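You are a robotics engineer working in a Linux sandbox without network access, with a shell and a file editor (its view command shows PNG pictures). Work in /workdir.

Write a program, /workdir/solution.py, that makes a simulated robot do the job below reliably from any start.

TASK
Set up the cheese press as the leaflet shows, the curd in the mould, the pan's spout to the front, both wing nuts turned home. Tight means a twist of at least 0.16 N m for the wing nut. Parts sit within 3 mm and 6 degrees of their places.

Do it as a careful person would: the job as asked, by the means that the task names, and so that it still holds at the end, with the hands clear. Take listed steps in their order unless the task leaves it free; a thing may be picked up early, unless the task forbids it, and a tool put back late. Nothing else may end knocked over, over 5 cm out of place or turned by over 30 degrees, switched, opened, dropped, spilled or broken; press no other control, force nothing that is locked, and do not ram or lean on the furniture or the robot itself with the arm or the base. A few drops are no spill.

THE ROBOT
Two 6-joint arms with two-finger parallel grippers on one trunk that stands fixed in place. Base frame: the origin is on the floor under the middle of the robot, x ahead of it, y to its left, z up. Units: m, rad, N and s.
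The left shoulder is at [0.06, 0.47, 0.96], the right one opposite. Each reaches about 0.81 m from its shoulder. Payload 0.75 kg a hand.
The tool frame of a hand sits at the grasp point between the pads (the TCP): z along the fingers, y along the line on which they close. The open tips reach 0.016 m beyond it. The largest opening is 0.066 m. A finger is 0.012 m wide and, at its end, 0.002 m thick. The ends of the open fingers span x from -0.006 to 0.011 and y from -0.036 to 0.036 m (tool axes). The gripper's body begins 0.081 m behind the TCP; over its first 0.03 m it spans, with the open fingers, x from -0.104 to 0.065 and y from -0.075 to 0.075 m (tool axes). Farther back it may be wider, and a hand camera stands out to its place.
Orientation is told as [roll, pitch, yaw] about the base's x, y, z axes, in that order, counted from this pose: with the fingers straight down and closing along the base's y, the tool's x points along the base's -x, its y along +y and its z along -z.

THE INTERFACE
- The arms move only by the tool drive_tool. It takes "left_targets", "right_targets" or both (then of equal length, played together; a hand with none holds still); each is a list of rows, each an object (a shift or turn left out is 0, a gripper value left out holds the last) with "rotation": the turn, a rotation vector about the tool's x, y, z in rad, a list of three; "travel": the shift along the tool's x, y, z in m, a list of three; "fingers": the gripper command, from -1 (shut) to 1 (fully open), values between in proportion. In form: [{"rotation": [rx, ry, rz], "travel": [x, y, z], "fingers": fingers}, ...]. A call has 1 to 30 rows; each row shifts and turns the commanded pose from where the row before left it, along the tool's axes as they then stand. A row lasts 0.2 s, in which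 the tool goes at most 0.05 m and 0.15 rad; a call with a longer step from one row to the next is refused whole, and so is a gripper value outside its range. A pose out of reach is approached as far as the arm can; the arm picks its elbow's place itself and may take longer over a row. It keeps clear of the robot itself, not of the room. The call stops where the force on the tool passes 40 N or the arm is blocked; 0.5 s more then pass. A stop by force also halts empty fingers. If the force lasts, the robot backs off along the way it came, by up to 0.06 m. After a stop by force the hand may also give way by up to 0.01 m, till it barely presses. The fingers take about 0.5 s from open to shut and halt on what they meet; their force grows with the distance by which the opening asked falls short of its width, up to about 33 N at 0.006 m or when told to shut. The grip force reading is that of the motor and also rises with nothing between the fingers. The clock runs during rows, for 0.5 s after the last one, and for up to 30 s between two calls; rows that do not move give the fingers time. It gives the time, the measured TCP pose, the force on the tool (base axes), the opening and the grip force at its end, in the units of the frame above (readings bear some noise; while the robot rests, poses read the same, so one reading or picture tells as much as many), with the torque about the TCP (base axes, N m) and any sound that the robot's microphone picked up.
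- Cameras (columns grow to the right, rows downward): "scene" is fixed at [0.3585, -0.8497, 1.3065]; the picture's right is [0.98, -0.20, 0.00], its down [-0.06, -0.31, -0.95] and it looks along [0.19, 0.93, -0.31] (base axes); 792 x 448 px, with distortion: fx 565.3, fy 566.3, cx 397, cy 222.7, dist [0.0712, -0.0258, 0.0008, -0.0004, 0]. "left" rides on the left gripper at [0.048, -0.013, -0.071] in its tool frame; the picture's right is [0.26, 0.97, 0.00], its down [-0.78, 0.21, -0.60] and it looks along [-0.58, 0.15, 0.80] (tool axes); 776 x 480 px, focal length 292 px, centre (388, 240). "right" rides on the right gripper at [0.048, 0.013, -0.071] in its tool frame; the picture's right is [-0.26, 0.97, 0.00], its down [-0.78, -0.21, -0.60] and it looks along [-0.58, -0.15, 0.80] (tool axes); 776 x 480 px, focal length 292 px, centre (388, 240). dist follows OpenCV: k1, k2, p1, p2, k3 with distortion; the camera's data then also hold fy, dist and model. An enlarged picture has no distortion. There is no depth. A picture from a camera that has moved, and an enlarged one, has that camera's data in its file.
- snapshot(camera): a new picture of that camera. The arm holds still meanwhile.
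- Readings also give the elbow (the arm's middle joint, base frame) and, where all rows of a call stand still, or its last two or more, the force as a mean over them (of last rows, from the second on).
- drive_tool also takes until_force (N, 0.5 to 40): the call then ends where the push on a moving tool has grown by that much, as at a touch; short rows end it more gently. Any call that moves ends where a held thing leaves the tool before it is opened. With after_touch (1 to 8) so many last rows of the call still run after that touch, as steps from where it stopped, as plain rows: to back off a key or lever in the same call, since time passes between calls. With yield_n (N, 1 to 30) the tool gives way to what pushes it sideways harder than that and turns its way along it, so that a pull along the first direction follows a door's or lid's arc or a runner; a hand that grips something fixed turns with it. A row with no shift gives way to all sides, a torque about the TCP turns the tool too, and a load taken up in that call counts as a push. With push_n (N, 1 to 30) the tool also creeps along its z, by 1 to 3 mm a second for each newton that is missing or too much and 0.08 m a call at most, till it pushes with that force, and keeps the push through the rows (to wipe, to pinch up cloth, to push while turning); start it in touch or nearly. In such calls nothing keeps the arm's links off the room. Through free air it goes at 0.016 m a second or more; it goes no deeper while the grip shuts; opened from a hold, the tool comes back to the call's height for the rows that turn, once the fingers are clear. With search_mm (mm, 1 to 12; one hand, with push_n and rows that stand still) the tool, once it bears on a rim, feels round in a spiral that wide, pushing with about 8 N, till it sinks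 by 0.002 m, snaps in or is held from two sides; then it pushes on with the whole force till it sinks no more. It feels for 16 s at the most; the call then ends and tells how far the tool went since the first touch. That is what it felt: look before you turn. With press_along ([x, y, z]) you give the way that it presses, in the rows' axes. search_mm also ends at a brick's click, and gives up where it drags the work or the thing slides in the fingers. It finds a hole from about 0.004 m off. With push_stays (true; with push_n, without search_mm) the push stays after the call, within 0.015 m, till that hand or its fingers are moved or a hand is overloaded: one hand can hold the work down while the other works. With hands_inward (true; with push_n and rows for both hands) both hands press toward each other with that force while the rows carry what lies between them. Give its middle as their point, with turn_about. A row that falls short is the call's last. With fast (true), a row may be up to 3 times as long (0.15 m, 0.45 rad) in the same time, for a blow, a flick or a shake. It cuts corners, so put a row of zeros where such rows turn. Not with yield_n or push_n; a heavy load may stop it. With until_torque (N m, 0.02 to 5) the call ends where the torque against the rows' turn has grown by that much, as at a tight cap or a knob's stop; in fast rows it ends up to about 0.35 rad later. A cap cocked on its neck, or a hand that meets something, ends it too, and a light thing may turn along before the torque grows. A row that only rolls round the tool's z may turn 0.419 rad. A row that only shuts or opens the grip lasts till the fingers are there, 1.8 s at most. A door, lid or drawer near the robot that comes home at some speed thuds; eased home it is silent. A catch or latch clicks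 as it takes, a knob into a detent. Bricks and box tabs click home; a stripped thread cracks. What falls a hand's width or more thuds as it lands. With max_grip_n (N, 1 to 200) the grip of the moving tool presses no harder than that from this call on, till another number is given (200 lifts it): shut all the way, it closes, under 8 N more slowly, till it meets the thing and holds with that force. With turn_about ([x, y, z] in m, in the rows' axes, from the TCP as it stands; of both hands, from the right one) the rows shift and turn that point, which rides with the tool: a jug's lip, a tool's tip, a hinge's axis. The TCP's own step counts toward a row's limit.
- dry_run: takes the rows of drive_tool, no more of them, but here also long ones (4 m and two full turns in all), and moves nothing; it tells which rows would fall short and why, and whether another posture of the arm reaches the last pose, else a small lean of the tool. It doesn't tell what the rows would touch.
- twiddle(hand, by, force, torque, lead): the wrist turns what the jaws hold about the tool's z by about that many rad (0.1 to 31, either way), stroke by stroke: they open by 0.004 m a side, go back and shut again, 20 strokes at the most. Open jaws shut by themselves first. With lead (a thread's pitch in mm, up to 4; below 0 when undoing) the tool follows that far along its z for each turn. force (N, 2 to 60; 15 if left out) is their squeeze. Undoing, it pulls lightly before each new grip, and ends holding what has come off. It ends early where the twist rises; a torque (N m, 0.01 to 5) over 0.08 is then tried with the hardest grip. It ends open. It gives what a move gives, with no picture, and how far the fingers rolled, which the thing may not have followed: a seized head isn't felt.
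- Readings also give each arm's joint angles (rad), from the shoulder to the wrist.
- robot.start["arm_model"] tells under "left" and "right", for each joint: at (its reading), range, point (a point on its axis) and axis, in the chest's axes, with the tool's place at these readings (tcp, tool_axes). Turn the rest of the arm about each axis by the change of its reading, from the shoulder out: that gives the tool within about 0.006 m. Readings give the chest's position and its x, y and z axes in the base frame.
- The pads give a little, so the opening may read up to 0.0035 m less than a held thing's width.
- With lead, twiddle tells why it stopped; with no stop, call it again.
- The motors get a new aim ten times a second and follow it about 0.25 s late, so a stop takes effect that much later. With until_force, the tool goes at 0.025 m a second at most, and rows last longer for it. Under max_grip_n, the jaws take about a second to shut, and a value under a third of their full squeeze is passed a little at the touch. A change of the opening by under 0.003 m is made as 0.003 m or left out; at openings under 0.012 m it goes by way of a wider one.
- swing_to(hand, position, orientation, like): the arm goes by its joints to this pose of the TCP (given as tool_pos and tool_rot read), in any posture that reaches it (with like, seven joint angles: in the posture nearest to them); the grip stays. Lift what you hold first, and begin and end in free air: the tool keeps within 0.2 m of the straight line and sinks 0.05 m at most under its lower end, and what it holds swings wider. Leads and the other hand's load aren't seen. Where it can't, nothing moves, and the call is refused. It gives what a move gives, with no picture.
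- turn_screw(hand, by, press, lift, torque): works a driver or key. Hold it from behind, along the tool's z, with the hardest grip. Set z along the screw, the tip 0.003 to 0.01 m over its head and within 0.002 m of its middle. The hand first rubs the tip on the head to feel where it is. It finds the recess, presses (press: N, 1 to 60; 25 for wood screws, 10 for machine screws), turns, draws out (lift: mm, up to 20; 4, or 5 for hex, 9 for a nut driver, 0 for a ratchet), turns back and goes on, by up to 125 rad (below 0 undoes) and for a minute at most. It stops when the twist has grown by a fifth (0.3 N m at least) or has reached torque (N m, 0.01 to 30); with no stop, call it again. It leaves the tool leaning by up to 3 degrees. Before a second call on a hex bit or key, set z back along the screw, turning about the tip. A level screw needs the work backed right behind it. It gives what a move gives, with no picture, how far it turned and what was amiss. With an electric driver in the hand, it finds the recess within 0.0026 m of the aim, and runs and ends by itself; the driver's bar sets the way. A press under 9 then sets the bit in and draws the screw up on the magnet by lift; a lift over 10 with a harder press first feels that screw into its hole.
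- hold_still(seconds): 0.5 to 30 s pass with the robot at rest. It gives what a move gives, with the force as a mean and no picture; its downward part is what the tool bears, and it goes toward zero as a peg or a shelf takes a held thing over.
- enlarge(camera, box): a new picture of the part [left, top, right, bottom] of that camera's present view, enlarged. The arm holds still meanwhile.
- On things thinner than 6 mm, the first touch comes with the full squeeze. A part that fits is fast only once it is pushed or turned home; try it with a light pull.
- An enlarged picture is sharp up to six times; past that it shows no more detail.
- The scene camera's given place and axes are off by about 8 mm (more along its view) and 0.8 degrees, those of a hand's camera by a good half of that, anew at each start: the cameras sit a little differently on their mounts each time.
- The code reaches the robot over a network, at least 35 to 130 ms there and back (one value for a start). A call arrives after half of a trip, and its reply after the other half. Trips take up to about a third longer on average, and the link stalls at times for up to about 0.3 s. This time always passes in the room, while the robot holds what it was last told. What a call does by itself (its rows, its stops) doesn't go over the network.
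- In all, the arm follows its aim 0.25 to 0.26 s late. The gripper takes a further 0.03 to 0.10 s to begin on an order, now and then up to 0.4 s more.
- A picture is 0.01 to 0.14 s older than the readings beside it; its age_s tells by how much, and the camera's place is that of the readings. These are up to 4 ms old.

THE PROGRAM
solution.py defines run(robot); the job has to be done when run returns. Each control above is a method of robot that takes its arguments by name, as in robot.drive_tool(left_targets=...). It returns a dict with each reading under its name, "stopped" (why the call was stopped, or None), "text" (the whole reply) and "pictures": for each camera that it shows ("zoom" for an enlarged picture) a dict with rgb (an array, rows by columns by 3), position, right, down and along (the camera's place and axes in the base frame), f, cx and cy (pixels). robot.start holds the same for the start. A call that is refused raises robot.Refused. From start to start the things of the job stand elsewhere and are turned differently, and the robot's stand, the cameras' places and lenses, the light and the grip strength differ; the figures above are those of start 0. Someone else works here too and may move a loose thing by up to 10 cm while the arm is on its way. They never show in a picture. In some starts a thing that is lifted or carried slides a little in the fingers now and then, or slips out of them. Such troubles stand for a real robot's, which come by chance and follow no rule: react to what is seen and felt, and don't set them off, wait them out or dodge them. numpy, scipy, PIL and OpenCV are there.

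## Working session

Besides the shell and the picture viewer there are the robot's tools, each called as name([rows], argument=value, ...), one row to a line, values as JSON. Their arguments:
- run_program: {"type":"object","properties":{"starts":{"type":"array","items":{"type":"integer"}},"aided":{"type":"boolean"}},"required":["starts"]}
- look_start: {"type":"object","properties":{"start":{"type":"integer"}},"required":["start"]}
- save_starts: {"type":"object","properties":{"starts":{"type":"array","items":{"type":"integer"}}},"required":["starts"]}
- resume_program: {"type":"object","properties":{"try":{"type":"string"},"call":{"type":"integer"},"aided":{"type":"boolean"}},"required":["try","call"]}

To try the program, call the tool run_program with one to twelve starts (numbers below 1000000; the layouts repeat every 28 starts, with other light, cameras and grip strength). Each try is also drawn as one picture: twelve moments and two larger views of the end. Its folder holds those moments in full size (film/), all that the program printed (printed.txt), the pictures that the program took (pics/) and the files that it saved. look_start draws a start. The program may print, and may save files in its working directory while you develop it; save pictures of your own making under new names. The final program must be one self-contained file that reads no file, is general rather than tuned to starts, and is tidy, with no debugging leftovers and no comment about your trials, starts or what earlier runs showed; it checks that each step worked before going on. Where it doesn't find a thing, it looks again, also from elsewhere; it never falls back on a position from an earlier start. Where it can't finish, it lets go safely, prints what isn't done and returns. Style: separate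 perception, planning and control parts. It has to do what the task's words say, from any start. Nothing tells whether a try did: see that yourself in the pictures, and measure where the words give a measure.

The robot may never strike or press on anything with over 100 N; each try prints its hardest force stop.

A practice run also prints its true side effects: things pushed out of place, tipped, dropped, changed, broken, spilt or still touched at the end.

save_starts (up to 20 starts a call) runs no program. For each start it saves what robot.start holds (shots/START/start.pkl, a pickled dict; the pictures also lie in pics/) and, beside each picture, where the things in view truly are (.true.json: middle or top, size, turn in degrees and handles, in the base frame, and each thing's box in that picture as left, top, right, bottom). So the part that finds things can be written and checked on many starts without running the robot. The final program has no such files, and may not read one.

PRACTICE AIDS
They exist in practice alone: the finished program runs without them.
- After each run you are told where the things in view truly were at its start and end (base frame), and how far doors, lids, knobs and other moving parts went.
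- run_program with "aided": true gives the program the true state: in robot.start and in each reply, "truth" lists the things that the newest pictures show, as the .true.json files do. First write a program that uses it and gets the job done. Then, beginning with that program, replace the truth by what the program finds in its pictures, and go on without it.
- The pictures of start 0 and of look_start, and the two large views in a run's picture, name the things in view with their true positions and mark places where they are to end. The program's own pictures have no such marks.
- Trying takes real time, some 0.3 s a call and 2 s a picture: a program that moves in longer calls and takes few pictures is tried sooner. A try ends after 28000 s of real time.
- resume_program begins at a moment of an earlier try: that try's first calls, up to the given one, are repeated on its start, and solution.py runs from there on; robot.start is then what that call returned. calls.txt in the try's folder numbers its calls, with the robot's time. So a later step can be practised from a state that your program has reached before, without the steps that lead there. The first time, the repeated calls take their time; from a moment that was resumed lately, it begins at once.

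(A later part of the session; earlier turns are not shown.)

```bash
cd /workdir; cat src/n_skills.py
```

```text
# ---- Skills -----------------------------------------------------------------------------

class Lost(Trouble):
    """A thing is not where it was thought to be."""

    def __init__(self, thing):
        super().__init__(f"the {thing.kind.name} was lost from sight")
        self.thing = thing


class Worker:
    """Both arms and what they know."""

    LOOKOUTS = np.array([[0.29, 0.34, 0.75, 0.74, 1.63, 1.43], [0.7, -0.11, 1.35, 0.41, 1.23, 2.07],
                         [-0.31, 0.15, 1.0, 0.23, 1.41, 2.77], [-0.34, -0.53, 1.69, 0.67, 1.55, 1.22],
                         [0.75, -0.15, 1.2, 0, 1.95, 0], [1.14, -0.03, 1.29, -0.7, 1.4, -2.69],
                         [0.77, 0.13, 1.08, -0.45, 1.31, -2.56], [0.22, 0.3, 0.82, -0.93, 1.91, -2.85]])

    def __init__(self, robot):
        self.arms = [Arm(robot, "right"), Arm(robot, "left")]
        self.world, self.lost = None, []

    # Getting about

    def other(self, arm):
        return self.arms[1 - self.arms.index(arm)]

    def room(self, arm=None):
        """What is in the way of an arm: the other arm and all things but its own load."""
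        others = [self.other(arm)] if arm else [holder for holder in self.arms if holder.load]
        return Room(self.world, self.arms, [arm.load.thing] if arm and arm.load else [],
                    [body for other in others for body in other.bodies])

    def go(self, arm, goal):
        if np.isnan(goal).any():
            raise Trouble(f"the {arm.side} arm does not reach there")
        if abs(arm.q - goal).max() > 0.03:
            arm.go(plan_path(self.room(arm), arm, goal))

    def park(self, arm):
        self.go(arm, PARKED * arm.mirror)

    def travel(self, arm, goal, opening=None):
        """Clears the other arm away and goes to a posture, with the fingers as narrow as may be."""
        if not self.other(arm).load:
            self.park(self.other(arm))
        if opening and opening < arm.opening - 3 * MM:
            if self.room(arm).crowding(arm, arm.q, travel_probe(opening)) > 1:
                self.park(arm)
            arm.open(opening)
        self.go(arm, goal)
        if opening and opening > arm.opening + 3 * MM:
            arm.open(opening)

    def look_at(self, points, direction, distance):
        arm, posture = plan_view(self.room(), self.arms, points, direction, distance)
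        self.travel(arm, posture, FULL_OPENING)
        return arm.close_up(points)

    # Finding things

    def look_round(self):
        """Pictures of the whole workplace from high above it."""
        shots = []
        for arm in self.arms:
            for posture in self.LOOKOUTS * arm.mirror:
                if self.world and self.world.backdrop is not None:
                    self.travel(arm, posture, FULL_OPENING)
                else:
                    arm.go([posture])
                shots.append(arm.snapshot())
            arm.go([PARKED * arm.mirror])
        return shots

    def look_over(self, point):
        """Pictures of the surroundings of a point from three sides."""
        ring = [*point[:2], self.world.height + 0.04] + 0.1 * turn(Z, circle(8))[:, :3, 0]
        return [self.look_at(ring, np.array(direction), 0.24) for direction in ([-0.6, 0, 1], [0, -0.5, 1], [0, 0.5, 1])]

    def find(self, world, kind, survey, near=None):
        """A thing of a kind that a world lacks, or None; a doubtful find gets a close look."""
        for thing, support in search(world, survey, kind, near):
            if support < SURE and world.backdrop is not None:
                with contextlib.suppress(NoWay):
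                    shots = [self.look_at(thing.corners, np.array([-0.4, side, 1]), 0.14) for side in (-0.4, 0.4)]
                    thing.pose, support = fit_pose(shots, *thing.body, doubt(5, 2, 5, 10), narrowing(8), others=world.bodies())
            if support > SEEN + 0.05:
                return Thing(kind, levelled(thing.pose) if kind in (BASE, BOARD) else thing.pose)
        return None

    def add(self, kind, survey):
        """Adds one more thing to the world; if need be it looks round again."""
        world = self.world
        thing = self.find(world, kind, survey) or self.find(world, kind, Survey(self.look_round(), world.height))
        if not thing:
            raise Trouble(f"no {kind.name} to be seen")
        world.things.append(thing)

    def get_to_know(self):
        """Calibrates the arms and finds all things."""
        for arm in self.arms:
            arm.swing(np.r_[arm.q[0], arm.q[1] - 0.3, arm.q[2:4], 1.9, arm.q[5]])
        shots = self.look_round()
        for arm in self.arms:
            calibrate_camera(arm, [shot for shot in shots if shot.arm is arm])
        for shot in shots:
            shot.calibrate()
        height, _ = calibrate_joints(self.arms, shots)
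        self.world, survey = World(height), Survey(shots, height)
        for kind in (BOARD, BOARD, BASE):
            self.add(kind, survey)
        self.world.chart_fixtures(survey)
        self.world.chart_counter(survey)
        for kind in (GRID, FOLLOWER, PAN, CURD, BAR, MOULD, NUT, NUT, PUSHER, WASHER, WASHER, SPRING, SPRING):
            self.add(kind, survey)
        self.world.chart_counter(survey)

    def find_again(self, thing):
        """Looks for a loose thing near its last place, then everywhere; for the tall press only from high above."""
        world = self.world
        if thing.kind is BASE:
            if search_press(world, Survey(self.look_round(), world.height)):
                return
        else:
            for near in (thing.centre, None):
                shots = self.look_round() if near is None else self.look_over(near)
                found = self.find(world.without(thing), thing.kind, Survey(shots, world.height), near)
                if found:
                    thing.pose = found.pose
                    return
        raise Trouble(f"the {thing.kind.name} is nowhere to be seen")

    def find_front(self):
        """Turns the base's frame so that its lettered side is toward -y."""
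        base, scores = self.world.base, {}
        for side in sorted((-1, 1), key=lambda side: side * base.pose[0, 1]):
            face = carry(base.pose, [(x, side * 0.081, 0.014) for x in np.linspace(-0.1, 0.1, 9)])
            shot = self.look_at(np.r_[face, face + 0.03 * Z], side * base.pose[:3, 1] + 0.8 * Z, 0.2)
            if not measure_press(self.world, [shot], doubt(4, 1, 0, 2), 8):
                raise Lost(base)
            scores[side] = lettering(shot, base, side)
            if not 2.5 < scores[side] < 8:
                break
        side = max(scores, key=scores.get)
        if (side > 0) == (scores[side] > 2.5):
            base.pose = base.pose @ turn(Z, math.pi)

    # Taking and putting down

    def sight(self, arm, thing, spread, reach):
        """Measures a thing before the hand; a seated part goes with the whole press."""
        shot = arm.close_up(thing.corners, 1.6)
        if thing in self.world.stack:
            if not measure_press(self.world, [shot], doubt(1.5, 0.7, 0, 0.8), min(reach, 5)):
                raise Lost(self.world.base)
        elif not measure_thing(self.world, [shot], thing, spread, reach):
            raise Lost(thing)

    def grasp(self, thing, visit):
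        """Grips a thing, unless it lies so differently that the plan has to be made anew."""
        arm, grip, planned = visit.arm, visit.grip, thing.corners
        squared = HOME if visit.spot.giver else invert(thing.pose) @ visit.spot.pose

        def tool(back=0.0):
            return thing.pose @ squared @ grip.tool @ shift(-back * Z)

        self.travel(arm, arm.posture(tool(APPROACH)), grip.opening)
        self.sight(arm, thing, doubt(4, 1.5, 4, 8), 10)
        if norm(thing.corners - planned, axis=1).max() > 0.012:
            return False
        arm.glide(tool(0.018))
        self.sight(arm, thing, doubt(1, 0.7, 2, 3), 3)
        arm.settle(tool(), 1.2 * MM)
        if thing.kind is CURD:
            arm.shut(CURD_GRIP, rest=5)
        else:
            arm.shut()
        if not arm.grips(grip.width):
            self.let_go(arm, grip.opening)
            raise Lost(thing)
        held = invert(arm.tool) @ thing.pose @ squared
        arm.load = Load(thing, shift(-carry(held, place_of(grip.tool))[1] * Y) @ held, grip.width)
        return True

    def take(self, thing, visit):
        arm = visit.arm
        if self.grasp(thing, visit):
            giver = self.other(arm)
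            if giver.load:
                self.let_go(giver, giver.load.width + FINGER_PLAY)
                self.park(giver)
            arm.glide(shift(visit.spot.rise * Z) @ arm.tool)
            self.check_load(arm)

    def check_load(self, arm, shot=None):
        """Measures how the held thing sits in the fingers; a spring can only be felt."""
        load, thing = arm.load, arm.load.thing
        thing.pose = arm.tool @ load.pose
        if not arm.grips(load.width):
            raise Lost(thing)
        around = [part.body for part in self.world.stack if part is not thing]
        if thing.kind is not SPRING and not measure_load((shot or arm.close_up(thing.corners)).behind(*around), load):
            raise Lost(thing)
        thing.pose = arm.tool @ load.pose

    def let_go(self, arm, opening):
        arm.open(opening)
        arm.glide(arm.tool @ shift(-APPROACH * Z))

    def put_down(self, visit):
        arm, load = visit.arm, visit.arm.load
        thing, pose = load.thing, visit.spot.pose @ visit.grip.tool @ load.pose
        self.travel(arm, arm.posture(shift(visit.spot.rise * Z) @ pose @ invert(load.pose)))
        if thing not in self.lost:
            self.check_load(arm)
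        arm.settle(shift(6 * MM * Z) @ pose @ invert(load.pose), 1.5 * MM)
        arm.glide(shift(-0.5 * MM * Z) @ pose @ invert(load.pose), 0.03)
        thing.pose = pose
        self.let_go(arm, visit.grip.opening)
        self.sight(arm, thing, doubt(3, 1, 4, 6), 8)

    def hand_over(self, giving, taking):
        giver = giving.arm
        self.travel(giver, giver.posture(giving.spot.pose @ giving.grip.tool))
        self.check_load(giver)
        self.take(giver.load.thing, taking)

    def bring(self, thing, goals, rise=0.03):
        """Takes a thing, by way of other places if need be; returns the visit that puts it at a goal."""
        for _ in range(12):
            sunk = 0.5 * MM - Room(self.world, [], [thing]).distance(thing.corners).min()
            thing.pose = shift(np.clip(sunk, 0, 3 * MM) * Z) @ thing.pose
            try:
                visits = plan_transfer(self.world, self.arms, thing, goals, rise)
            except NoWay:
                for arm in self.arms:
                    if arm.load:
                        self.shed(arm)
                raise
            if not visits[0].arm.load:
                self.take(thing, visits[0])
            elif visits[0].spot in goals:
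                return visits[0]
            elif visits[0].spot.giver:
                self.hand_over(*visits[:2])
            else:
                self.put_down(visits[0])
                rise = 0.03
        raise Trouble(f"the {thing.kind.name} could not be taken")

    def set_aside(self, thing, keep_out=()):
        spots = stagings(self.world, thing, keep_out)
        self.put_down(self.bring(thing, [Spot(spot.pose, cost=spot.cost, final=True) for spot in spots[:300]]))

    def shed(self, arm):
        """Lays down a thing that is held too crookedly for any plan, and lets it tip into a pose of its own."""
        thing, held = arm.load.thing, shift(-place_of(arm.load.pose)) @ arm.load.pose
        spots = stagings(self.world, thing, rests=[*leaning(0, np.arange(-30, 61, 30) * DEG) @ held])
        goals = [Spot(shift(2 * MM * Z) @ spot.pose, cost=spot.cost, final=True) for spot in spots[:400]]
        self.put_down(plan_transfer(self.world, self.arms, thing, goals)[0])
        raise Lost(thing)

    # Moving the base

    def drag(self, pull):
        arm, world = pull.arm, self.world
        self.travel(arm, arm.posture(world.base.pose @ pull.grip @ shift(-APPROACH * Z)), ROD_OPENING)
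        if not measure_press(world, [arm.snapshot()], doubt(4, 1, 0, 2), 8):
            raise Lost(world.base)
        arm.settle(world.base.pose @ pull.grip, 1.5 * MM)
        arm.shut()
        start = arm.tool
        arm.glide(shift(pull.travel + DRAG_LAG * unit(pull.travel)) @ start, 0.04)
        arm.relax()
        world.move_press(dragged(world.base.pose, pull.rod, (place_of(arm.tool) - place_of(start))[None] * [1, 1, 0])[0, -1])
        self.let_go(arm, ROD_OPENING)
        if not measure_press(world, [arm.snapshot()], doubt(4, 1, 0, 5), 14):
            raise Lost(world.base)

    def place_base(self):
        """Clears the way and slides the base to where the arms can work on it."""
        world = self.world
        for _ in range(3):
            goal = plan_workplace(world, self.arms)
            if misplacement(world.base.pose, goal) < 0.012:
                return
            way = swept_by_base(world.base.pose, goal)
            for thing in world.things:
                if thing.kind not in (BASE, BOARD) and min(Placed(*body).distance(thing.corners).min() for body in way) < 0:
                    self.set_aside(thing, way)
            for _ in range(12):
                if misplacement(world.base.pose, goal) < 0.012:
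                    return
                pull = plan_pull(world, self.arms, goal)
                if not pull:
                    break
                self.drag(pull)

    # Seating a part

    def look_into_press(self, *parts):
        """Measures the press and some of its parts from above."""
        world = self.world
        top = (parts or world.stack[-1:])[0].corners * [1, 1, 0] + max(other.corners[:, 2].max() for other in world.press[1:]) * Z
        shot = self.look_at(np.r_[top, carry(world.base.pose, PLINTH.corners * [0.7, 0.7, 0] + 0.028 * Z)], Z, 0.24)
        if not measure_press(world, [shot], doubt(2, 0.7, 0, 1), 8):
            raise Lost(world.base)
        for part in parts:
            measure_thing(world, [shot], part, doubt(2.5, 0, 0, 0), 7, FAINT)
        return shot

    def slide(self, part, move, overshoot=0 * Z):
        """Grips a seated part and moves it on its seat."""
        visit = plan_transfer(self.world, self.arms, part, [Spot(move @ part.pose, 0, final=True)], 0)[0]
        arm, before = visit.arm, part.pose
        if self.grasp(part, visit):
            goal = move @ before @ invert(visit.spot.pose) @ arm.tool
            arm.glide(shift(overshoot) @ goal, 0.02)
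            arm.settle(goal)
            self.let_go(arm, visit.grip.opening)
            part.pose = move @ before

    def align(self, step):
        """Sees to it that a seated part is in the middle of the press, with its spout or tab as on the leaflet."""
        world, part = self.world, self.world.seated[step]
        for _ in range(4):
            shot = self.look_into_press(part, *world.press[3:4])
            if part.kind.period:
                part.pose = best_heading([shot], *part.body, circle(240), world.hiding([shot], [part]))
            seat = world.base.pose @ step.seat
            off = difference(seat, part.pose) * [1, 1, 0, 0, 0, part.kind.period > 0]
            if norm(off[:2]) < 2 * MM and abs(off[5]) < 3.5 * DEG:
                return
            if abs(off[5]) > 30 * DEG:
                break
            self.slide(part, seat @ invert(seat @ nudge(off)))
        del world.seated[step]
        raise Trouble(f"the {step.kind.name} does not sit right")

    def centre_curd(self):
        """Pushes the curd to the middle with the mould, which has a little play."""
        world = self.world
        curd, mould = world.part(CURD), world.part(MOULD)
        for _ in range(3):
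            self.look_into_press(mould, curd)
            places = np.array([place_of(part.pose) for part in (world.base, mould, curd)]) * [1, 1, 0]
            if cdist(places, places).max() < 2.4 * MM:
                return
            off = places[2] - places[:2]
            self.slide(mould, shift(places[0] - places[1]), -6 * MM * unit(off.sum(0)) * (norm(off, axis=1).max() > 1.5 * MM))
            curd.pose = shift(-0.6 * off[0]) @ curd.pose

    def fit(self, step):
        world, seat = self.world, step.place(self.world)
        for attempt in itertools.count():
            if step in world.seated:
                break
            if attempt == 4:
                raise Trouble(f"the {step.kind.name} keeps sliding in the fingers")
            thing = min((thing for thing in world.all(step.kind) if thing not in world.press),
                        key=lambda thing: norm(thing.centre - place_of(seat)) - any(
                            arm.load and arm.load.thing is thing for arm in self.arms))
            above = place_of(seat)[2] + (step.entry + 16 - step.height) * MM - thing.corners[:, 2].min()
            on_guide = norm((thing.centre - carry(seat, step.kind.shape.centre))[:2]) < 0.02
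            Insertion(self, step, self.bring(thing, step.goals(seat), max(0.03, above * on_guide))).run()
        if step.kind in (PAN, GRID, PUSHER):
            self.align(step)
        elif step.kind is CURD:
            self.centre_curd()

    def turn_home(self, step):
        Turning(self, step).run()

    # Mishaps

    def recover(self):
        """Gets the hands free and finds what was lost."""
        for arm in self.arms:
            thing = arm.load and arm.load.thing
            if thing and not arm.grips(arm.load.width):
                self.lost += [thing] * (thing not in self.lost)
                arm.open(arm.load.width + FINGER_PLAY)
            elif arm.is_shut and (not thing or thing in self.world.stack):
                arm.open(arm.opening + FINGER_PLAY if thing else FULL_OPENING)
            elif thing and self.lost:
                self.set_aside(thing)
        while self.lost:
            self.find_again(self.lost[-1])
            self.lost.pop()

    def persist(self, task, *arguments):
        """Does a task; after a mishap it sorts things out and tries again, as long as there is hope."""
        patience = 12
        while True:
            try:
                self.recover()
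                return task(*arguments)
            except Trouble as trouble:
                if isinstance(trouble, Lost) and trouble.thing not in self.lost:
                    self.lost.append(trouble.thing)
                patience -= 2 if isinstance(trouble, (Lost, Stopped)) else 3
                if patience <= 0:
                    raise

    def withdraw(self):
        """Lays down what is still held and draws both arms back."""
        self.lost = []
        for arm in self.arms:
            with contextlib.suppress(Trouble):
                self.recover()
                if arm.load:
                    self.persist(self.set_aside, arm.load.thing)
        for arm in self.arms:
            with contextlib.suppress(Trouble):
                if self.world and self.world.backdrop is not None:
                    self.park(arm)
```

```bash
cd /workdir; cat src/o_insertion.py src/p_turning.py src/z_job.py
```

```text
class Insertion:
    """Lines a held part up with its guide, lowers it and lets it go. Heights count from the part's seat."""

    def __init__(self, worker, step, visit):
        self.worker, self.world, self.step, self.visit = worker, worker.world, step, visit
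        self.arm, self.load, self.part = visit.arm, visit.arm.load, visit.arm.load.thing
        spot = invert(step.place(self.world)) @ visit.spot.pose
        self.release, self.entry = place_of(spot)[2], (step.entry - step.height) * MM
        self.above = self.entry + 16 * MM
        self.on_seat = shift(-self.release * Z) @ spot @ visit.grip.tool @ self.load.pose
        self.planned, self.sightings = self.load.pose, []

    def wanted(self, height):
        return self.step.place(self.world) @ shift(height * Z) @ self.on_seat

    def tool_at(self, height):
        return self.wanted(height) @ invert(self.load.pose)

    def off_by(self, height):
        return self.part.corners - carry(self.wanted(height), self.part.kind.shape.corners)

    def has_slid(self):
        """Whether the part is held so differently that the hand's place has to be planned anew."""
        change = difference(invert(self.planned), invert(self.load.pose))
        return norm(change[:3]) > 5 * MM or norm(change[3:]) > 8 * DEG

    def look(self, points):
        """Measures the held part; returns a picture of some points, in which the part hides what lies behind it."""
        self.part.pose = self.arm.tool @ self.load.pose
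        shot = self.arm.close_up(np.r_[self.part.corners, points])
        self.worker.check_load(self.arm, shot)
        return shot.behind(self.part.body)

    def approach(self):
        """Measures the press from two places, as one picture tells distances poorly, and takes the part over its guide."""
        world, worker, arm = self.world, self.worker, self.arm
        scene, pitches, self.sightings = self.step.landmarks(world), [0], []
        if self.step.on_rod:
            scene = np.r_[scene, *[part.corners[::1 + len(part.corners) // 6] for part in world.stack]]
            pitches = np.array([-40, -20, 0, 20]) * DEG
        for posture in plan_sightings(worker.room(arm), arm, self.tool_at(self.above), scene, pitches):
            worker.travel(arm, posture)
            self.sightings.append(self.look(scene))
        if not measure_press(world, self.sightings, doubt(1.5, 0.7, 0, 0.8), 8):
            raise Lost(world.base)
        if not self.has_slid():
            worker.travel(arm, arm.posture(self.tool_at(self.above)))

    def sight_guide(self):
        """Measures the guide, above all its place across the view from where the hand now is."""
        world, step, marks = self.world, self.step, self.step.landmarks(self.world)
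        shots = [shot for shot in [*self.sightings, self.look(marks)] if shot.shows(marks).mean() > 0.3]
        if shots and step.guide is not BASE:
            measure_thing(world, shots[-2:], world.part(step.guide), doubt(0.7, 0.5, 0, 0), 2)
        elif shots:
            measure_press(world, [*self.sightings, shots[-1]], doubt(1, 0.5, 0, 0.5), 3)

    def line_up(self, aside):
        for _ in range(3):
            self.arm.settle(shift(aside) @ self.tool_at(self.entry + (7 if self.part.kind is SPRING else 4) * MM))
            self.sight_guide()
            if norm((self.off_by(self.entry) - aside).mean(0)[:2]) < 0.8 * MM:
                break

    def is_down(self, height):
        off = self.off_by(height)
        return (off[:, 2].max() if self.part.kind is BAR else off[:, 2].mean()) < 4.5 * MM and norm(off.mean(0)[:2]) < 7 * MM

    def sinks(self, height, speed, aside=0 * Z):
        if self.off_by(height)[:, 2].mean() > MM:
            self.arm.glide(shift(aside) @ self.tool_at(height if height > MM else -0.5 * MM), speed)
            self.worker.check_load(self.arm)
        return self.is_down(height)

    def enters(self, aside):
        """Lowers the part a little way onto its guide; if it bears on a rod's end, the hand feels round for the hole."""
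        depth = max(self.entry - 11 * MM, self.release)
        self.line_up(aside)
        if not self.sinks(depth, 0.02, aside) and self.step.on_rod and not self.has_slid():
            self.arm.feel_down()
            self.worker.check_load(self.arm)
        return self.is_down(depth)

    def lower(self):
        """Tries the guide's middle twice, then places round it; false if the part has slid in the fingers.

        Feeling round on a rod in vain may drag the press along, so it is then measured anew.
        """
        for attempt, bearing in enumerate(CHANCE.uniform(0, 2 * math.pi) + 2 * math.pi / 3 * np.arange(5)):
            if attempt == 0 or self.step.on_rod:
                self.approach()
            if self.has_slid():
                return False
            aside = (3.5 if self.step.on_rod else 1.5) * MM * turn(Z, bearing)[:3, 0] * (attempt > 1)
            if self.enters(aside) and self.sinks(self.release, 0.04):
                return True
            self.arm.glide(shift((self.above - self.off_by(0)[:, 2].min()) * Z) @ self.arm.tool, 0.04)
            if self.has_slid():
                return False
            if attempt == 1 and self.part.kind is SPRING:
                break
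        self.worker.set_aside(self.part)
        raise Trouble(f"the {self.part.kind.name} does not go in")

    def sits_right(self, seat):
        """The bar rocks on the pusher, so the height of what it carries is left open."""
        off, kind = difference(seat, self.part.pose), self.part.kind
        return (norm(off[:2]) < (8 if kind is CURD else 4.5) * MM and norm(off[3:5]) < (8 if self.step.on_rod else 5) * DEG
                and abs(off[2]) < (13 if kind in (SPRING, WASHER) else 4.5) * MM)

    def check_seat(self):
        """Looks at the part that was let go, and in case of doubt also from elsewhere."""
        part, seat = self.part, self.wanted(0)
        scene = np.r_[part.corners, part.corners + min(self.entry, 0.025) * Z]
        for sides in ((), (-0.6, 0.6)):
            shots = [self.worker.look_at(scene, np.array([-0.5, side, 1]), 0.16) for side in sides]
            part.pose = seat
            seen = measure_on_guide(self.world, shots or [self.arm.close_up(scene, 1.3)], part, self.entry)
            if seen and self.sits_right(seat):
                part.pose = seat @ nudge(difference(seat, part.pose) * [1, 1, 0, 0, 0, 1])
                if self.visit.spot.final:
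                    self.world.seated[self.step] = part
                return
        raise Trouble(f"the {part.kind.name} does not sit right") if seen else Lost(part)

    def run(self):
        """Seats the part, unless it has slid in the fingers."""
        if self.lower():
            self.part.pose = self.wanted(0)
            self.worker.let_go(self.arm, self.visit.grip.opening)
            self.check_seat()


class Turning:
    """Turns a nut on its rod with a leaning hand, which grips it by the hub or by the wing tips, whichever is at hand."""

    LOW = 0.222
    SNUG, TIGHT = 0.14, 0.3

    def __init__(self, worker, step):
        self.worker, self.world, self.step = worker, worker.world, step
        self.nut, self.strokes = worker.world.seated[step], None

    @property
    def height(self):
        return difference(self.world.base.pose, self.nut.pose)[2]

    def plan(self, wings=None):
        arms = self.worker.arms
        return plan_strokes(Room(self.world, arms, [self.nut]), arms, self.step.place(self.world), wings)

    def watch(self):
        if not measure_nut(self.world, self.strokes.arm.close_up(self.nut.corners, 1.8), self.nut):
            raise Lost(self.world.base)

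    def reach(self, strokes):
        """Puts an open hand round the nut."""
        self.leave()
        self.strokes, arm = strokes, strokes.arm

        def tool():
            return stroke_tools(place_of(self.nut.pose) + WING_HEIGHT * Z, strokes.middle - 15 * DEG, strokes.lean)

        self.worker.travel(arm, arm.posture(tool() @ shift(-APPROACH * Z)), STROKE_OPENING)
        self.watch()
        arm.glide(tool())
        self.watch()
        self.face()

    def leave(self):
        if self.strokes:
            self.worker.let_go(self.strokes.arm, STROKE_OPENING)

    def swing(self, point, bearing, speed, **options):
        """Takes the hand round the rod to a bearing."""
        arm = self.strokes.arm
        now = bearing + wrap(heading(arm.tool, 1) - math.pi / 2 - bearing)
        tools = stroke_tools(point, np.linspace(now, bearing, 12)[1:], self.strokes.lean)
        arm.follow([arm.posture(tools)], speed, **options)

    def face(self):
        """Goes to where the next stroke begins, and measures the nut."""
        self.swing(*self.strokes.grip(self.nut.pose)[:2], 0.2, rest=1)
        self.watch()

    def stroke(self, most, likely, speed, torque):
        """Turns the nut clockwise until it resists with a torque; returns how far it went, and how far it should have."""
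        arm, nut, before = self.strokes.arm, self.nut, heading(self.nut.pose)
        point, first, width = self.strokes.grip(nut.pose)
        sweep = min(most, max(first - self.strokes.last, 15 * DEG))
        arm.settle(stroke_tools(point, first, self.strokes.lean), 1.2 * MM)
        arm.shut()
        if not arm.grips(width):
            raise Trouble("the nut was not gripped")
        start = heading(arm.tool, 1)
        with contextlib.suppress(Stopped):
            self.swing(point, first - sweep, speed, rest=2, until_torque=torque)
        turned = min(wrap(start - heading(arm.tool, 1)), likely)
        nut.pose = nut.pose @ turn(Z, -turned) @ shift(-PITCH * turned / (2 * math.pi) * Z)
        arm.open(STROKE_OPENING)
        if not arm.aim_is_known:
            arm.swing(arm.q)
        self.face()
        return wrap(before - heading(nut.pose)), sweep

    def run_down(self):
        """Turns the nut until it resists low on the rod."""
        for _ in range(45):
            turned, sweep = self.stroke(math.pi, math.pi, 0.06, self.SNUG)
            if turned < sweep - 10 * DEG and self.height < self.LOW:
                return
        raise Trouble("the nut does not run down")

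    def by_wings(self):
        return self.strokes.grip(self.nut.pose)[2] > NUT_HUB

    def tighten(self):
        """Whether the nut withstands two hard twists in a row.

        The strokes are too short for the wing tips to slip off; round the hub the fingers slip until one meets a wing.
        """
        if not self.by_wings():
            with contextlib.suppress(NoWay):
                self.reach(self.plan(heading(self.nut.pose)))
        firm = 0
        for _ in range(7):
            turned, _ = self.stroke((11 if self.by_wings() else 45) * DEG, 5 * DEG, 0.03, self.TIGHT)
            firm = firm + 1 if turned < 4 * DEG else 0
            if firm == 2:
                return True
        return False

    def run(self):
        self.worker.look_into_press()
        off = (place_of(self.step.place(self.world)) - place_of(self.nut.pose)) * [1, 1, 0]
        self.nut.pose = shift(off) @ self.nut.pose
        for _ in range(4):
            self.reach(self.plan())
            self.run_down()
            if self.tighten():
                return self.leave()
        raise Trouble("the nut does not get tight")


# ======================================================================================
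# THE JOB
# ======================================================================================

def run(robot):
    worker = Worker(robot)
    tasks = [("find the parts", worker.get_to_know),
             ("find the front of the base", worker.find_front),
             ("slide the base within reach", worker.place_base),
             *[(f"fit the {step.kind.name}", worker.fit, step) for step in STEPS],
             *[("turn a wing nut home", worker.turn_home, step) for step in STEPS if step.kind is NUT]]
    try:
        while tasks:
            worker.persist(*tasks[0][1:])
            tasks.pop(0)
    except Exception as reason:
        print(f"Given up, because {reason}. Not done: {', '.join(task[0] for task in tasks)}.")
    else:
        print("The press is set up and both wing nuts are tight.")
    worker.withdraw()
```

```bash
cd /workdir; cat src/f_world.py
```

```text
# ---- What is known of the workplace ------------------------------------------------------

@dataclass(eq=False)
class Thing:
    kind: Kind
    pose: np.ndarray

    @property
    def body(self):
        return self.kind.shape, self.pose

    @property
    def centre(self):
        return carry(self.pose, self.kind.shape.centre)

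    @property
    def corners(self):
        return carry(self.pose, self.kind.shape.corners)

    def distance(self, points):
        return self.kind.shape.distance(carry(invert(self.pose), points))


@dataclass
class Load:
    """A held thing: its pose in the tool frame and its width there; its pose when it last slid, and how well it was seen."""
    thing: Thing
    pose: np.ndarray
    width: float
    anchor: np.ndarray = None
    support: float = 0.5


class World:
    """The counter, the things on it and the backdrop: the leaflet and whatever else stands behind the work."""
    BACKDROP_SLOPE = 0.4

    def __init__(self, height):
        self.height, self.things, self.fixtures = height, [], []
        self.seated = {}
        self.front, self.side = None, None
        self.chart, self.backdrop = None, None

    def all(self, kind):
        return [thing for thing in self.things if thing.kind is kind]

    @property
    def base(self):
        return self.all(BASE)[0]

    @property
    def press(self):
        return [self.base, *self.seated.values()]

    @property
    def stack(self):
        """The parts of the press that stay put: the bar rocks on the pusher, with all that it carries."""
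        return [self.base, *[part for step, part in self.seated.items() if not step.on_rod]]

    def part(self, kind):
        return next(part for part in self.press if part.kind is kind)

    def move_press(self, pose):
        """Takes the parts that are seated along with the base."""
        for part in self.seated.values():
            part.pose = levelled(pose) @ invert(self.base.pose) @ part.pose
        self.base.pose = levelled(pose)

    def with_pose(self, thing, pose):
        """A copy in which one thing stands elsewhere."""
        world = copy.copy(self)
        world.things = [Thing(other.kind, pose) if other is thing else other for other in self.things]
        return world

    def without(self, thing):
        world = copy.copy(self)
        world.things = [other for other in self.things if other is not thing]
        return world

    def bodies(self, without=()):
        return [thing.body for thing in self.things if thing not in without] + self.fixtures

    def hiding(self, shots, things):
        """The bodies that may hide some things in pictures; a camera's own load is among the shot's blockers."""
        return self.bodies([*things, *self.all(BOARD), *[shot.arm.load.thing for shot in shots if shot.arm.load]])

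    def ground(self, points):
        """The height of the counter, board, rest or plinth under points."""
        points = np.atleast_2d(points)
        floors = [board.body for board in self.all(BOARD)] + [(PLINTH, base.pose) for base in self.all(BASE)]
        heights = np.full(len(points), self.height)
        for shape, pose in floors + [body for body in self.fixtures if body[0] is RESTS]:
            top = shape.corners[:, 2].max()
            probes = carry(invert(pose), points) * [1, 1, 0] + (top - MM) * Z
            heights = np.where(shape.distance(probes) < 0, np.maximum(heights, self.height + top), heights)
        return heights

    def room_behind(self, points):
        """How far points are from the backdrop."""
        if self.backdrop is None:
            return np.ones(len(points))
        sheared = points[:, :2] - np.outer(points[:, 2] - self.height, [self.BACKDROP_SLOPE, 0])
        return map_coordinates(self.backdrop, self.chart.pixel(sheared).T[::-1], order=0, mode="nearest")

    def has_room_for(self, thing):
        """Whether a thing could be there: near the boards, before the backdrop and in no other thing."""
        centre = thing.centre[None]
        for other in self.things:
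            solid, gap = (PLINTH, -5 * MM) if other.kind is BASE else (other.kind.shape.hull, 6 * MM)
            if (other.kind is not BOARD or thing.kind is BOARD) and Placed(solid, other.pose).distance(centre)[0] < gap:
                return False
        if self.backdrop is None:
            return centre[0, 0] < 0.7
        return (self.room_behind(centre)[0] > -0.05 and centre[0, 0] > self.front - 0.02
                and min(board.distance(centre)[0] for board in self.all(BOARD)) < 0.22)

    def chart_counter(self, survey):
        """Finds the counter's edges, which are a little beyond the boards, and the backdrop."""
        self.chart, dark = survey.chart, survey.share("dark", 0)
        spots = np.dstack([self.chart.spots, np.full(self.chart.spots.shape[:2], self.height + 5 * MM)])
        x, y = spots[:, 0, 0], spots[0, :, 1]
        near, self.side = np.min([board.corners[:, :2].min(0) for board in self.all(BOARD)], 0)
        beyond = (np.median(dark[:, abs(y) < 0.3], axis=1) < 0.5) & (x < near - 0.01)
        self.front = np.clip(x[beyond].max(initial=0), near - 0.045, near - 0.012)
        known = np.min([thing.distance(spots.reshape(-1, 3)) for thing in self.things], 0).reshape(dark.shape) < 8 * MM
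        behind = np.outer(x > min(board.centre[0] for board in self.all(BOARD)) + 0.135, y > self.side - 0.07)
        foreign = cv2.morphologyEx(np.uint8((dark < 0.25) & behind & ~known), cv2.MORPH_OPEN, np.ones((15, 15)))
        foreign = cv2.morphologyEx(np.maximum.accumulate(foreign, 0), cv2.MORPH_CLOSE, np.ones((1, 41)))
        self.backdrop = (distance_transform_edt(1 - foreign) - distance_transform_edt(foreign)) * self.chart.cell

    def chart_fixtures(self, survey):
        """One of the boards carries two rests and two stakes."""
        wood = survey.share("wood", 20 * MM)
        marks = np.array([solid.corners.mean(0) for solid in STAKES.solids + RESTS.solids])
        marks = np.r_[marks[:2], marks[2:] + 16 * MM * X, marks[2:] - 16 * MM * X]
        poses = [board.pose @ turn(Z, angle) for board in self.all(BOARD) for angle in (0, math.pi)]
        pose = max(poses, key=lambda pose: np.median(map_coordinates(wood, survey.chart.pixel(carry(pose, marks)).T[::-1])))
        self.fixtures = [(RESTS, pose), (STAKES, pose)]


SURE, DOUBTFUL = 0.48, 0.25


def best_heading(views, shape, pose, angles, others=()):
    """Of some turns of a round thing about its axis, the one at which the pictures show its spout, tab or wings."""
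    feature, turned = Shape(*shape.solids[1:]), pose @ turn(Z, angles)
    traces = [trace_body(views, feature, pose, pose, 4 * MM, [(shape, pose), *others], 2 * MM) for pose in turned]
    scores = np.array([matched_edges(trace, np.zeros(6), 1.2)[1].sum() / (trace.weight.sum() + 10) if trace else 0
                       for trace in traces])
    return turned[(np.roll(scores, 1) + 2 * scores + np.roll(scores, -1)).argmax()]


def measure_afresh(world, shots, kind, pose):
    """Fits a thing from a rough guess; returns it with the share of its edges that were found."""
    shape, centre = kind.shape, carry(pose, kind.shape.centre)
    ground = world.ground(centre)[0]
    pose = shift((ground - world.height) * Z) @ pose
    views, others = best_views(shots, np.array([*centre[:2], ground + 0.01]), 5), world.bodies(world.all(BOARD))
    propped = world.ground(carry(pose, shape.corners * 1.1)).max() > ground and kind not in (BASE, BOARD)
    tilt = 10 * DEG if propped or slant(pose) > 1 else 1 * DEG
    reach = np.clip(shape.radius / 4, 6 * MM, 12 * MM)
    spread = np.r_[reach / 2, reach / 2, 4 * MM if propped else 1 * MM, tilt, tilt, 10 * DEG]
    pose, support = fit_pose(views, shape, pose, spread, [reach, reach / 2, 3 * MM], others=others)
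    if kind.period == 2 * math.pi:
        pose = best_heading(views, shape, pose, circle(120), others)
    pose, support = fit_pose(views, shape, pose, spread / 2, np.array([4, 2, 1.5]) * MM, others=others)
    shown, whole = (sum(len(visible_edges(view, shape, pose, hiding)[0]) for view in views) for hiding in (others, ()))
    return Thing(kind, pose), support * min(1, len(views) / 2, 1.5 * shown / max(whole, 1))


def search(world, survey, kind, near=None):
    """Things of a kind that are not yet known, with their support: first the sure ones, then the doubtful."""
    doubtful = []
    for _, pose in sorted(survey.guesses(kind), key=lambda guess: -guess[0]):
        guess = Thing(kind, pose)
        if world.has_room_for(guess) and (near is None or norm(guess.centre[:2] - near[:2]) < 0.2):
            thing, support = measure_afresh(world, survey.shots, kind, pose)
            if support > SURE and world.has_room_for(thing):
                yield thing, support
            else:
                doubtful.append((thing, support))
            if len(doubtful) > 0.6 / kind.shape.radius:
                break
    for thing, support in sorted(doubtful, key=lambda find: -find[1])[:4]:
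        if support > DOUBTFUL and world.has_room_for(thing):
            yield thing, support


# ---- Keeping track of things ---------------------------------------------------------------

SEEN, FAINT = 0.3, 0.22


def doubt(across, upward, tilt, spin):
    """How far a pose may be off, from millimetres and degrees."""
    return np.array([across * MM, across * MM, upward * MM, tilt * DEG, tilt * DEG, spin * DEG])


def narrowing(reach):
    """Search widths that halve down to a millimetre."""
    return [*reach * MM / 2.0 ** np.arange(math.ceil(math.log2(reach))), MM]


def measure_thing(world, shots, thing, spread, reach, enough=SEEN):
    """Corrects the pose of a thing from pictures; false if they do not show it there.

    The pan's heading hangs on its shiny spout alone, so it is left to best_heading. A spring's outline
    tells neither its tilt nor its distance, and a washer that is seen edge on tells its tilt poorly.
    """
    sight = unit(thing.centre - shots[-1].eye)
    middle = shift(carry(thing.pose, thing.kind.shape.centre * Z)) @ turn(Z, math.atan2(sight[1], sight[0]))
    spread = spread * {PAN: [1, 1, 1, 1, 1, 0], SPRING: [sight[2] ** 4, 1, 0.3, 0, 0, 1],
                       WASHER: [1, 1, 0.5, 0.15, 0.15, 0]}.get(thing.kind, 1)
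    pose, support = seek_pose(shots, *thing.body, spread, narrowing(reach), middle, world.hiding(shots, [thing]))
    if support > enough:
        thing.pose = pose
    return support > enough


def measure_on_guide(world, shots, thing, way):
    """Finds a thing that was let go over its seat: there, or hung up on its way down; false if it is not seen."""
    others, fits = world.hiding(shots, [thing]), []
    for lift in [*np.arange(0, way + 6 * MM, 6 * MM), *[-5 * MM] * (thing.kind in (SPRING, WASHER))]:
        pose = shift(lift * Z) @ thing.pose
        spread = doubt(2, 1.5, 5 if lift else 2, 3 * (thing.kind is not PAN))
        pose, support = fit_pose(shots, thing.kind.shape, pose, spread, narrowing(5), shift(place_of(pose)), others)
        fits.append((pose, support - 0.06 * (lift != 0)))
        if support > SURE:
            break
    pose, support = max(fits, key=lambda fit: fit[1])
    if support > FAINT:
        thing.pose = pose
    return support > FAINT


def fit_press(world, shots, pose, spread, reach):
    """Fits the base with the parts that are stacked on it."""
    whole = Shape(*[Placed(part.kind.shape, invert(world.base.pose) @ part.pose) for part in world.stack])
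    return seek_pose(shots, whole, pose, spread, narrowing(reach), None, world.hiding(shots, world.stack))


def measure_press(world, shots, spread, reach):
    """Corrects the pose of the press; false if the pictures do not show it there."""
    pose, support = fit_press(world, shots, world.base.pose, spread, reach)
    if support > SEEN:
        world.move_press(pose)
    return support > SEEN


def search_press(world, survey):
    """Finds the press after it was moved; false if it is not seen."""
    last, guesses = world.base.pose, sorted(survey.guesses(BASE), key=lambda guess: -guess[0])
    poses = [pose @ turn(Z, math.pi * (pose[:3, 0] @ last[:3, 0] < 0)) for _, pose in guesses
             if norm(place_of(pose) - place_of(last)) < 0.2]
    pose, support = max((fit_press(world, best_views(survey.shots, place_of(pose), 4), pose, doubt(6, 1, 0, 8), 14)
                         for pose in [last, *poses[:5]]), key=lambda fit: fit[1])
    if support > SEEN:
        world.move_press(pose)
    return support > SEEN


def measure_nut(world, shot, nut):
    """Corrects the pose of a nut on its rod, first by its hub and then by its wings; false if it is not seen."""
    hub, others = Shape(NUT.shape.solids[0]), world.hiding([shot], [nut])
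    pose, support = fit_pose([shot], *nut.body, doubt(1, 0.7, 0, 4), narrowing(3), others=others)
    if support < 0.6:
        guess = seek_pose([shot], hub, nut.pose, doubt(2, 1.5, 0, 0), narrowing(6), others=others)[0]
        fits = [fit_pose([shot], NUT.shape, best_heading([shot], NUT.shape, start, circle(60) / 2 - 90 * DEG),
                         doubt(1.5, 1, 0, 4), narrowing(4), others=others) for start in (nut.pose, guess)]
        pose, support = max([(pose, support), *fits], key=lambda fit: fit[1])
    if support > SEEN:
        nut.pose = pose
    return support > SEEN


def measure_load(shot, load):
    """Corrects the pose of a thing in the fingers; false if it is not seen."""
    shape = squeezed_curd(load.pose[1, :3], shot.arm.opening) if load.thing.kind is CURD else load.thing.kind.shape
    views, pivot = [shot.seen_from(shot.tool)], shift(FINGER_TIP - 4 * MM * Z)
    scale, guess = np.repeat([MM, DEG], 3), load.pose if load.anchor is None else load.anchor
    pose, support = fit_pose(views, shape, guess, scale * [2, 1, 2, 2, 4, 2], narrowing(3), pivot)
    slid = load.anchor is None
    if support < max(SEEN, 0.9 * load.support):
        other = seek_pose(views, shape, load.pose, scale * [5, 1, 5, 3, 10, 3], narrowing(10), pivot)
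        if other[1] > support + 0.05:
            (pose, support), slid = other, True
    if support > FAINT:
        load.pose, load.anchor, load.support = pose, pose if slid else guess, support
    return support > FAINT


def lettering(shot, base, side):
    """How much busier the middle of a long side of the plinth is than its ends."""
    x, z = np.meshgrid(np.arange(-100, 100, 0.4), np.arange(9, 18, 0.4))
    points = carry(base.pose, np.stack([x, np.full_like(x, side * 80), z], -1) * MM)
    strip = shot.colours(shot.project(points)[0]).mean((0, 2))
    busy = abs(np.log(strip / np.convolve(strip, np.ones(15) / 15, "same")))
    return np.median(busy[abs(x[0]) < 48]) / np.median(busy[(abs(x[0]) > 60) & (abs(x[0]) < 95)])
```

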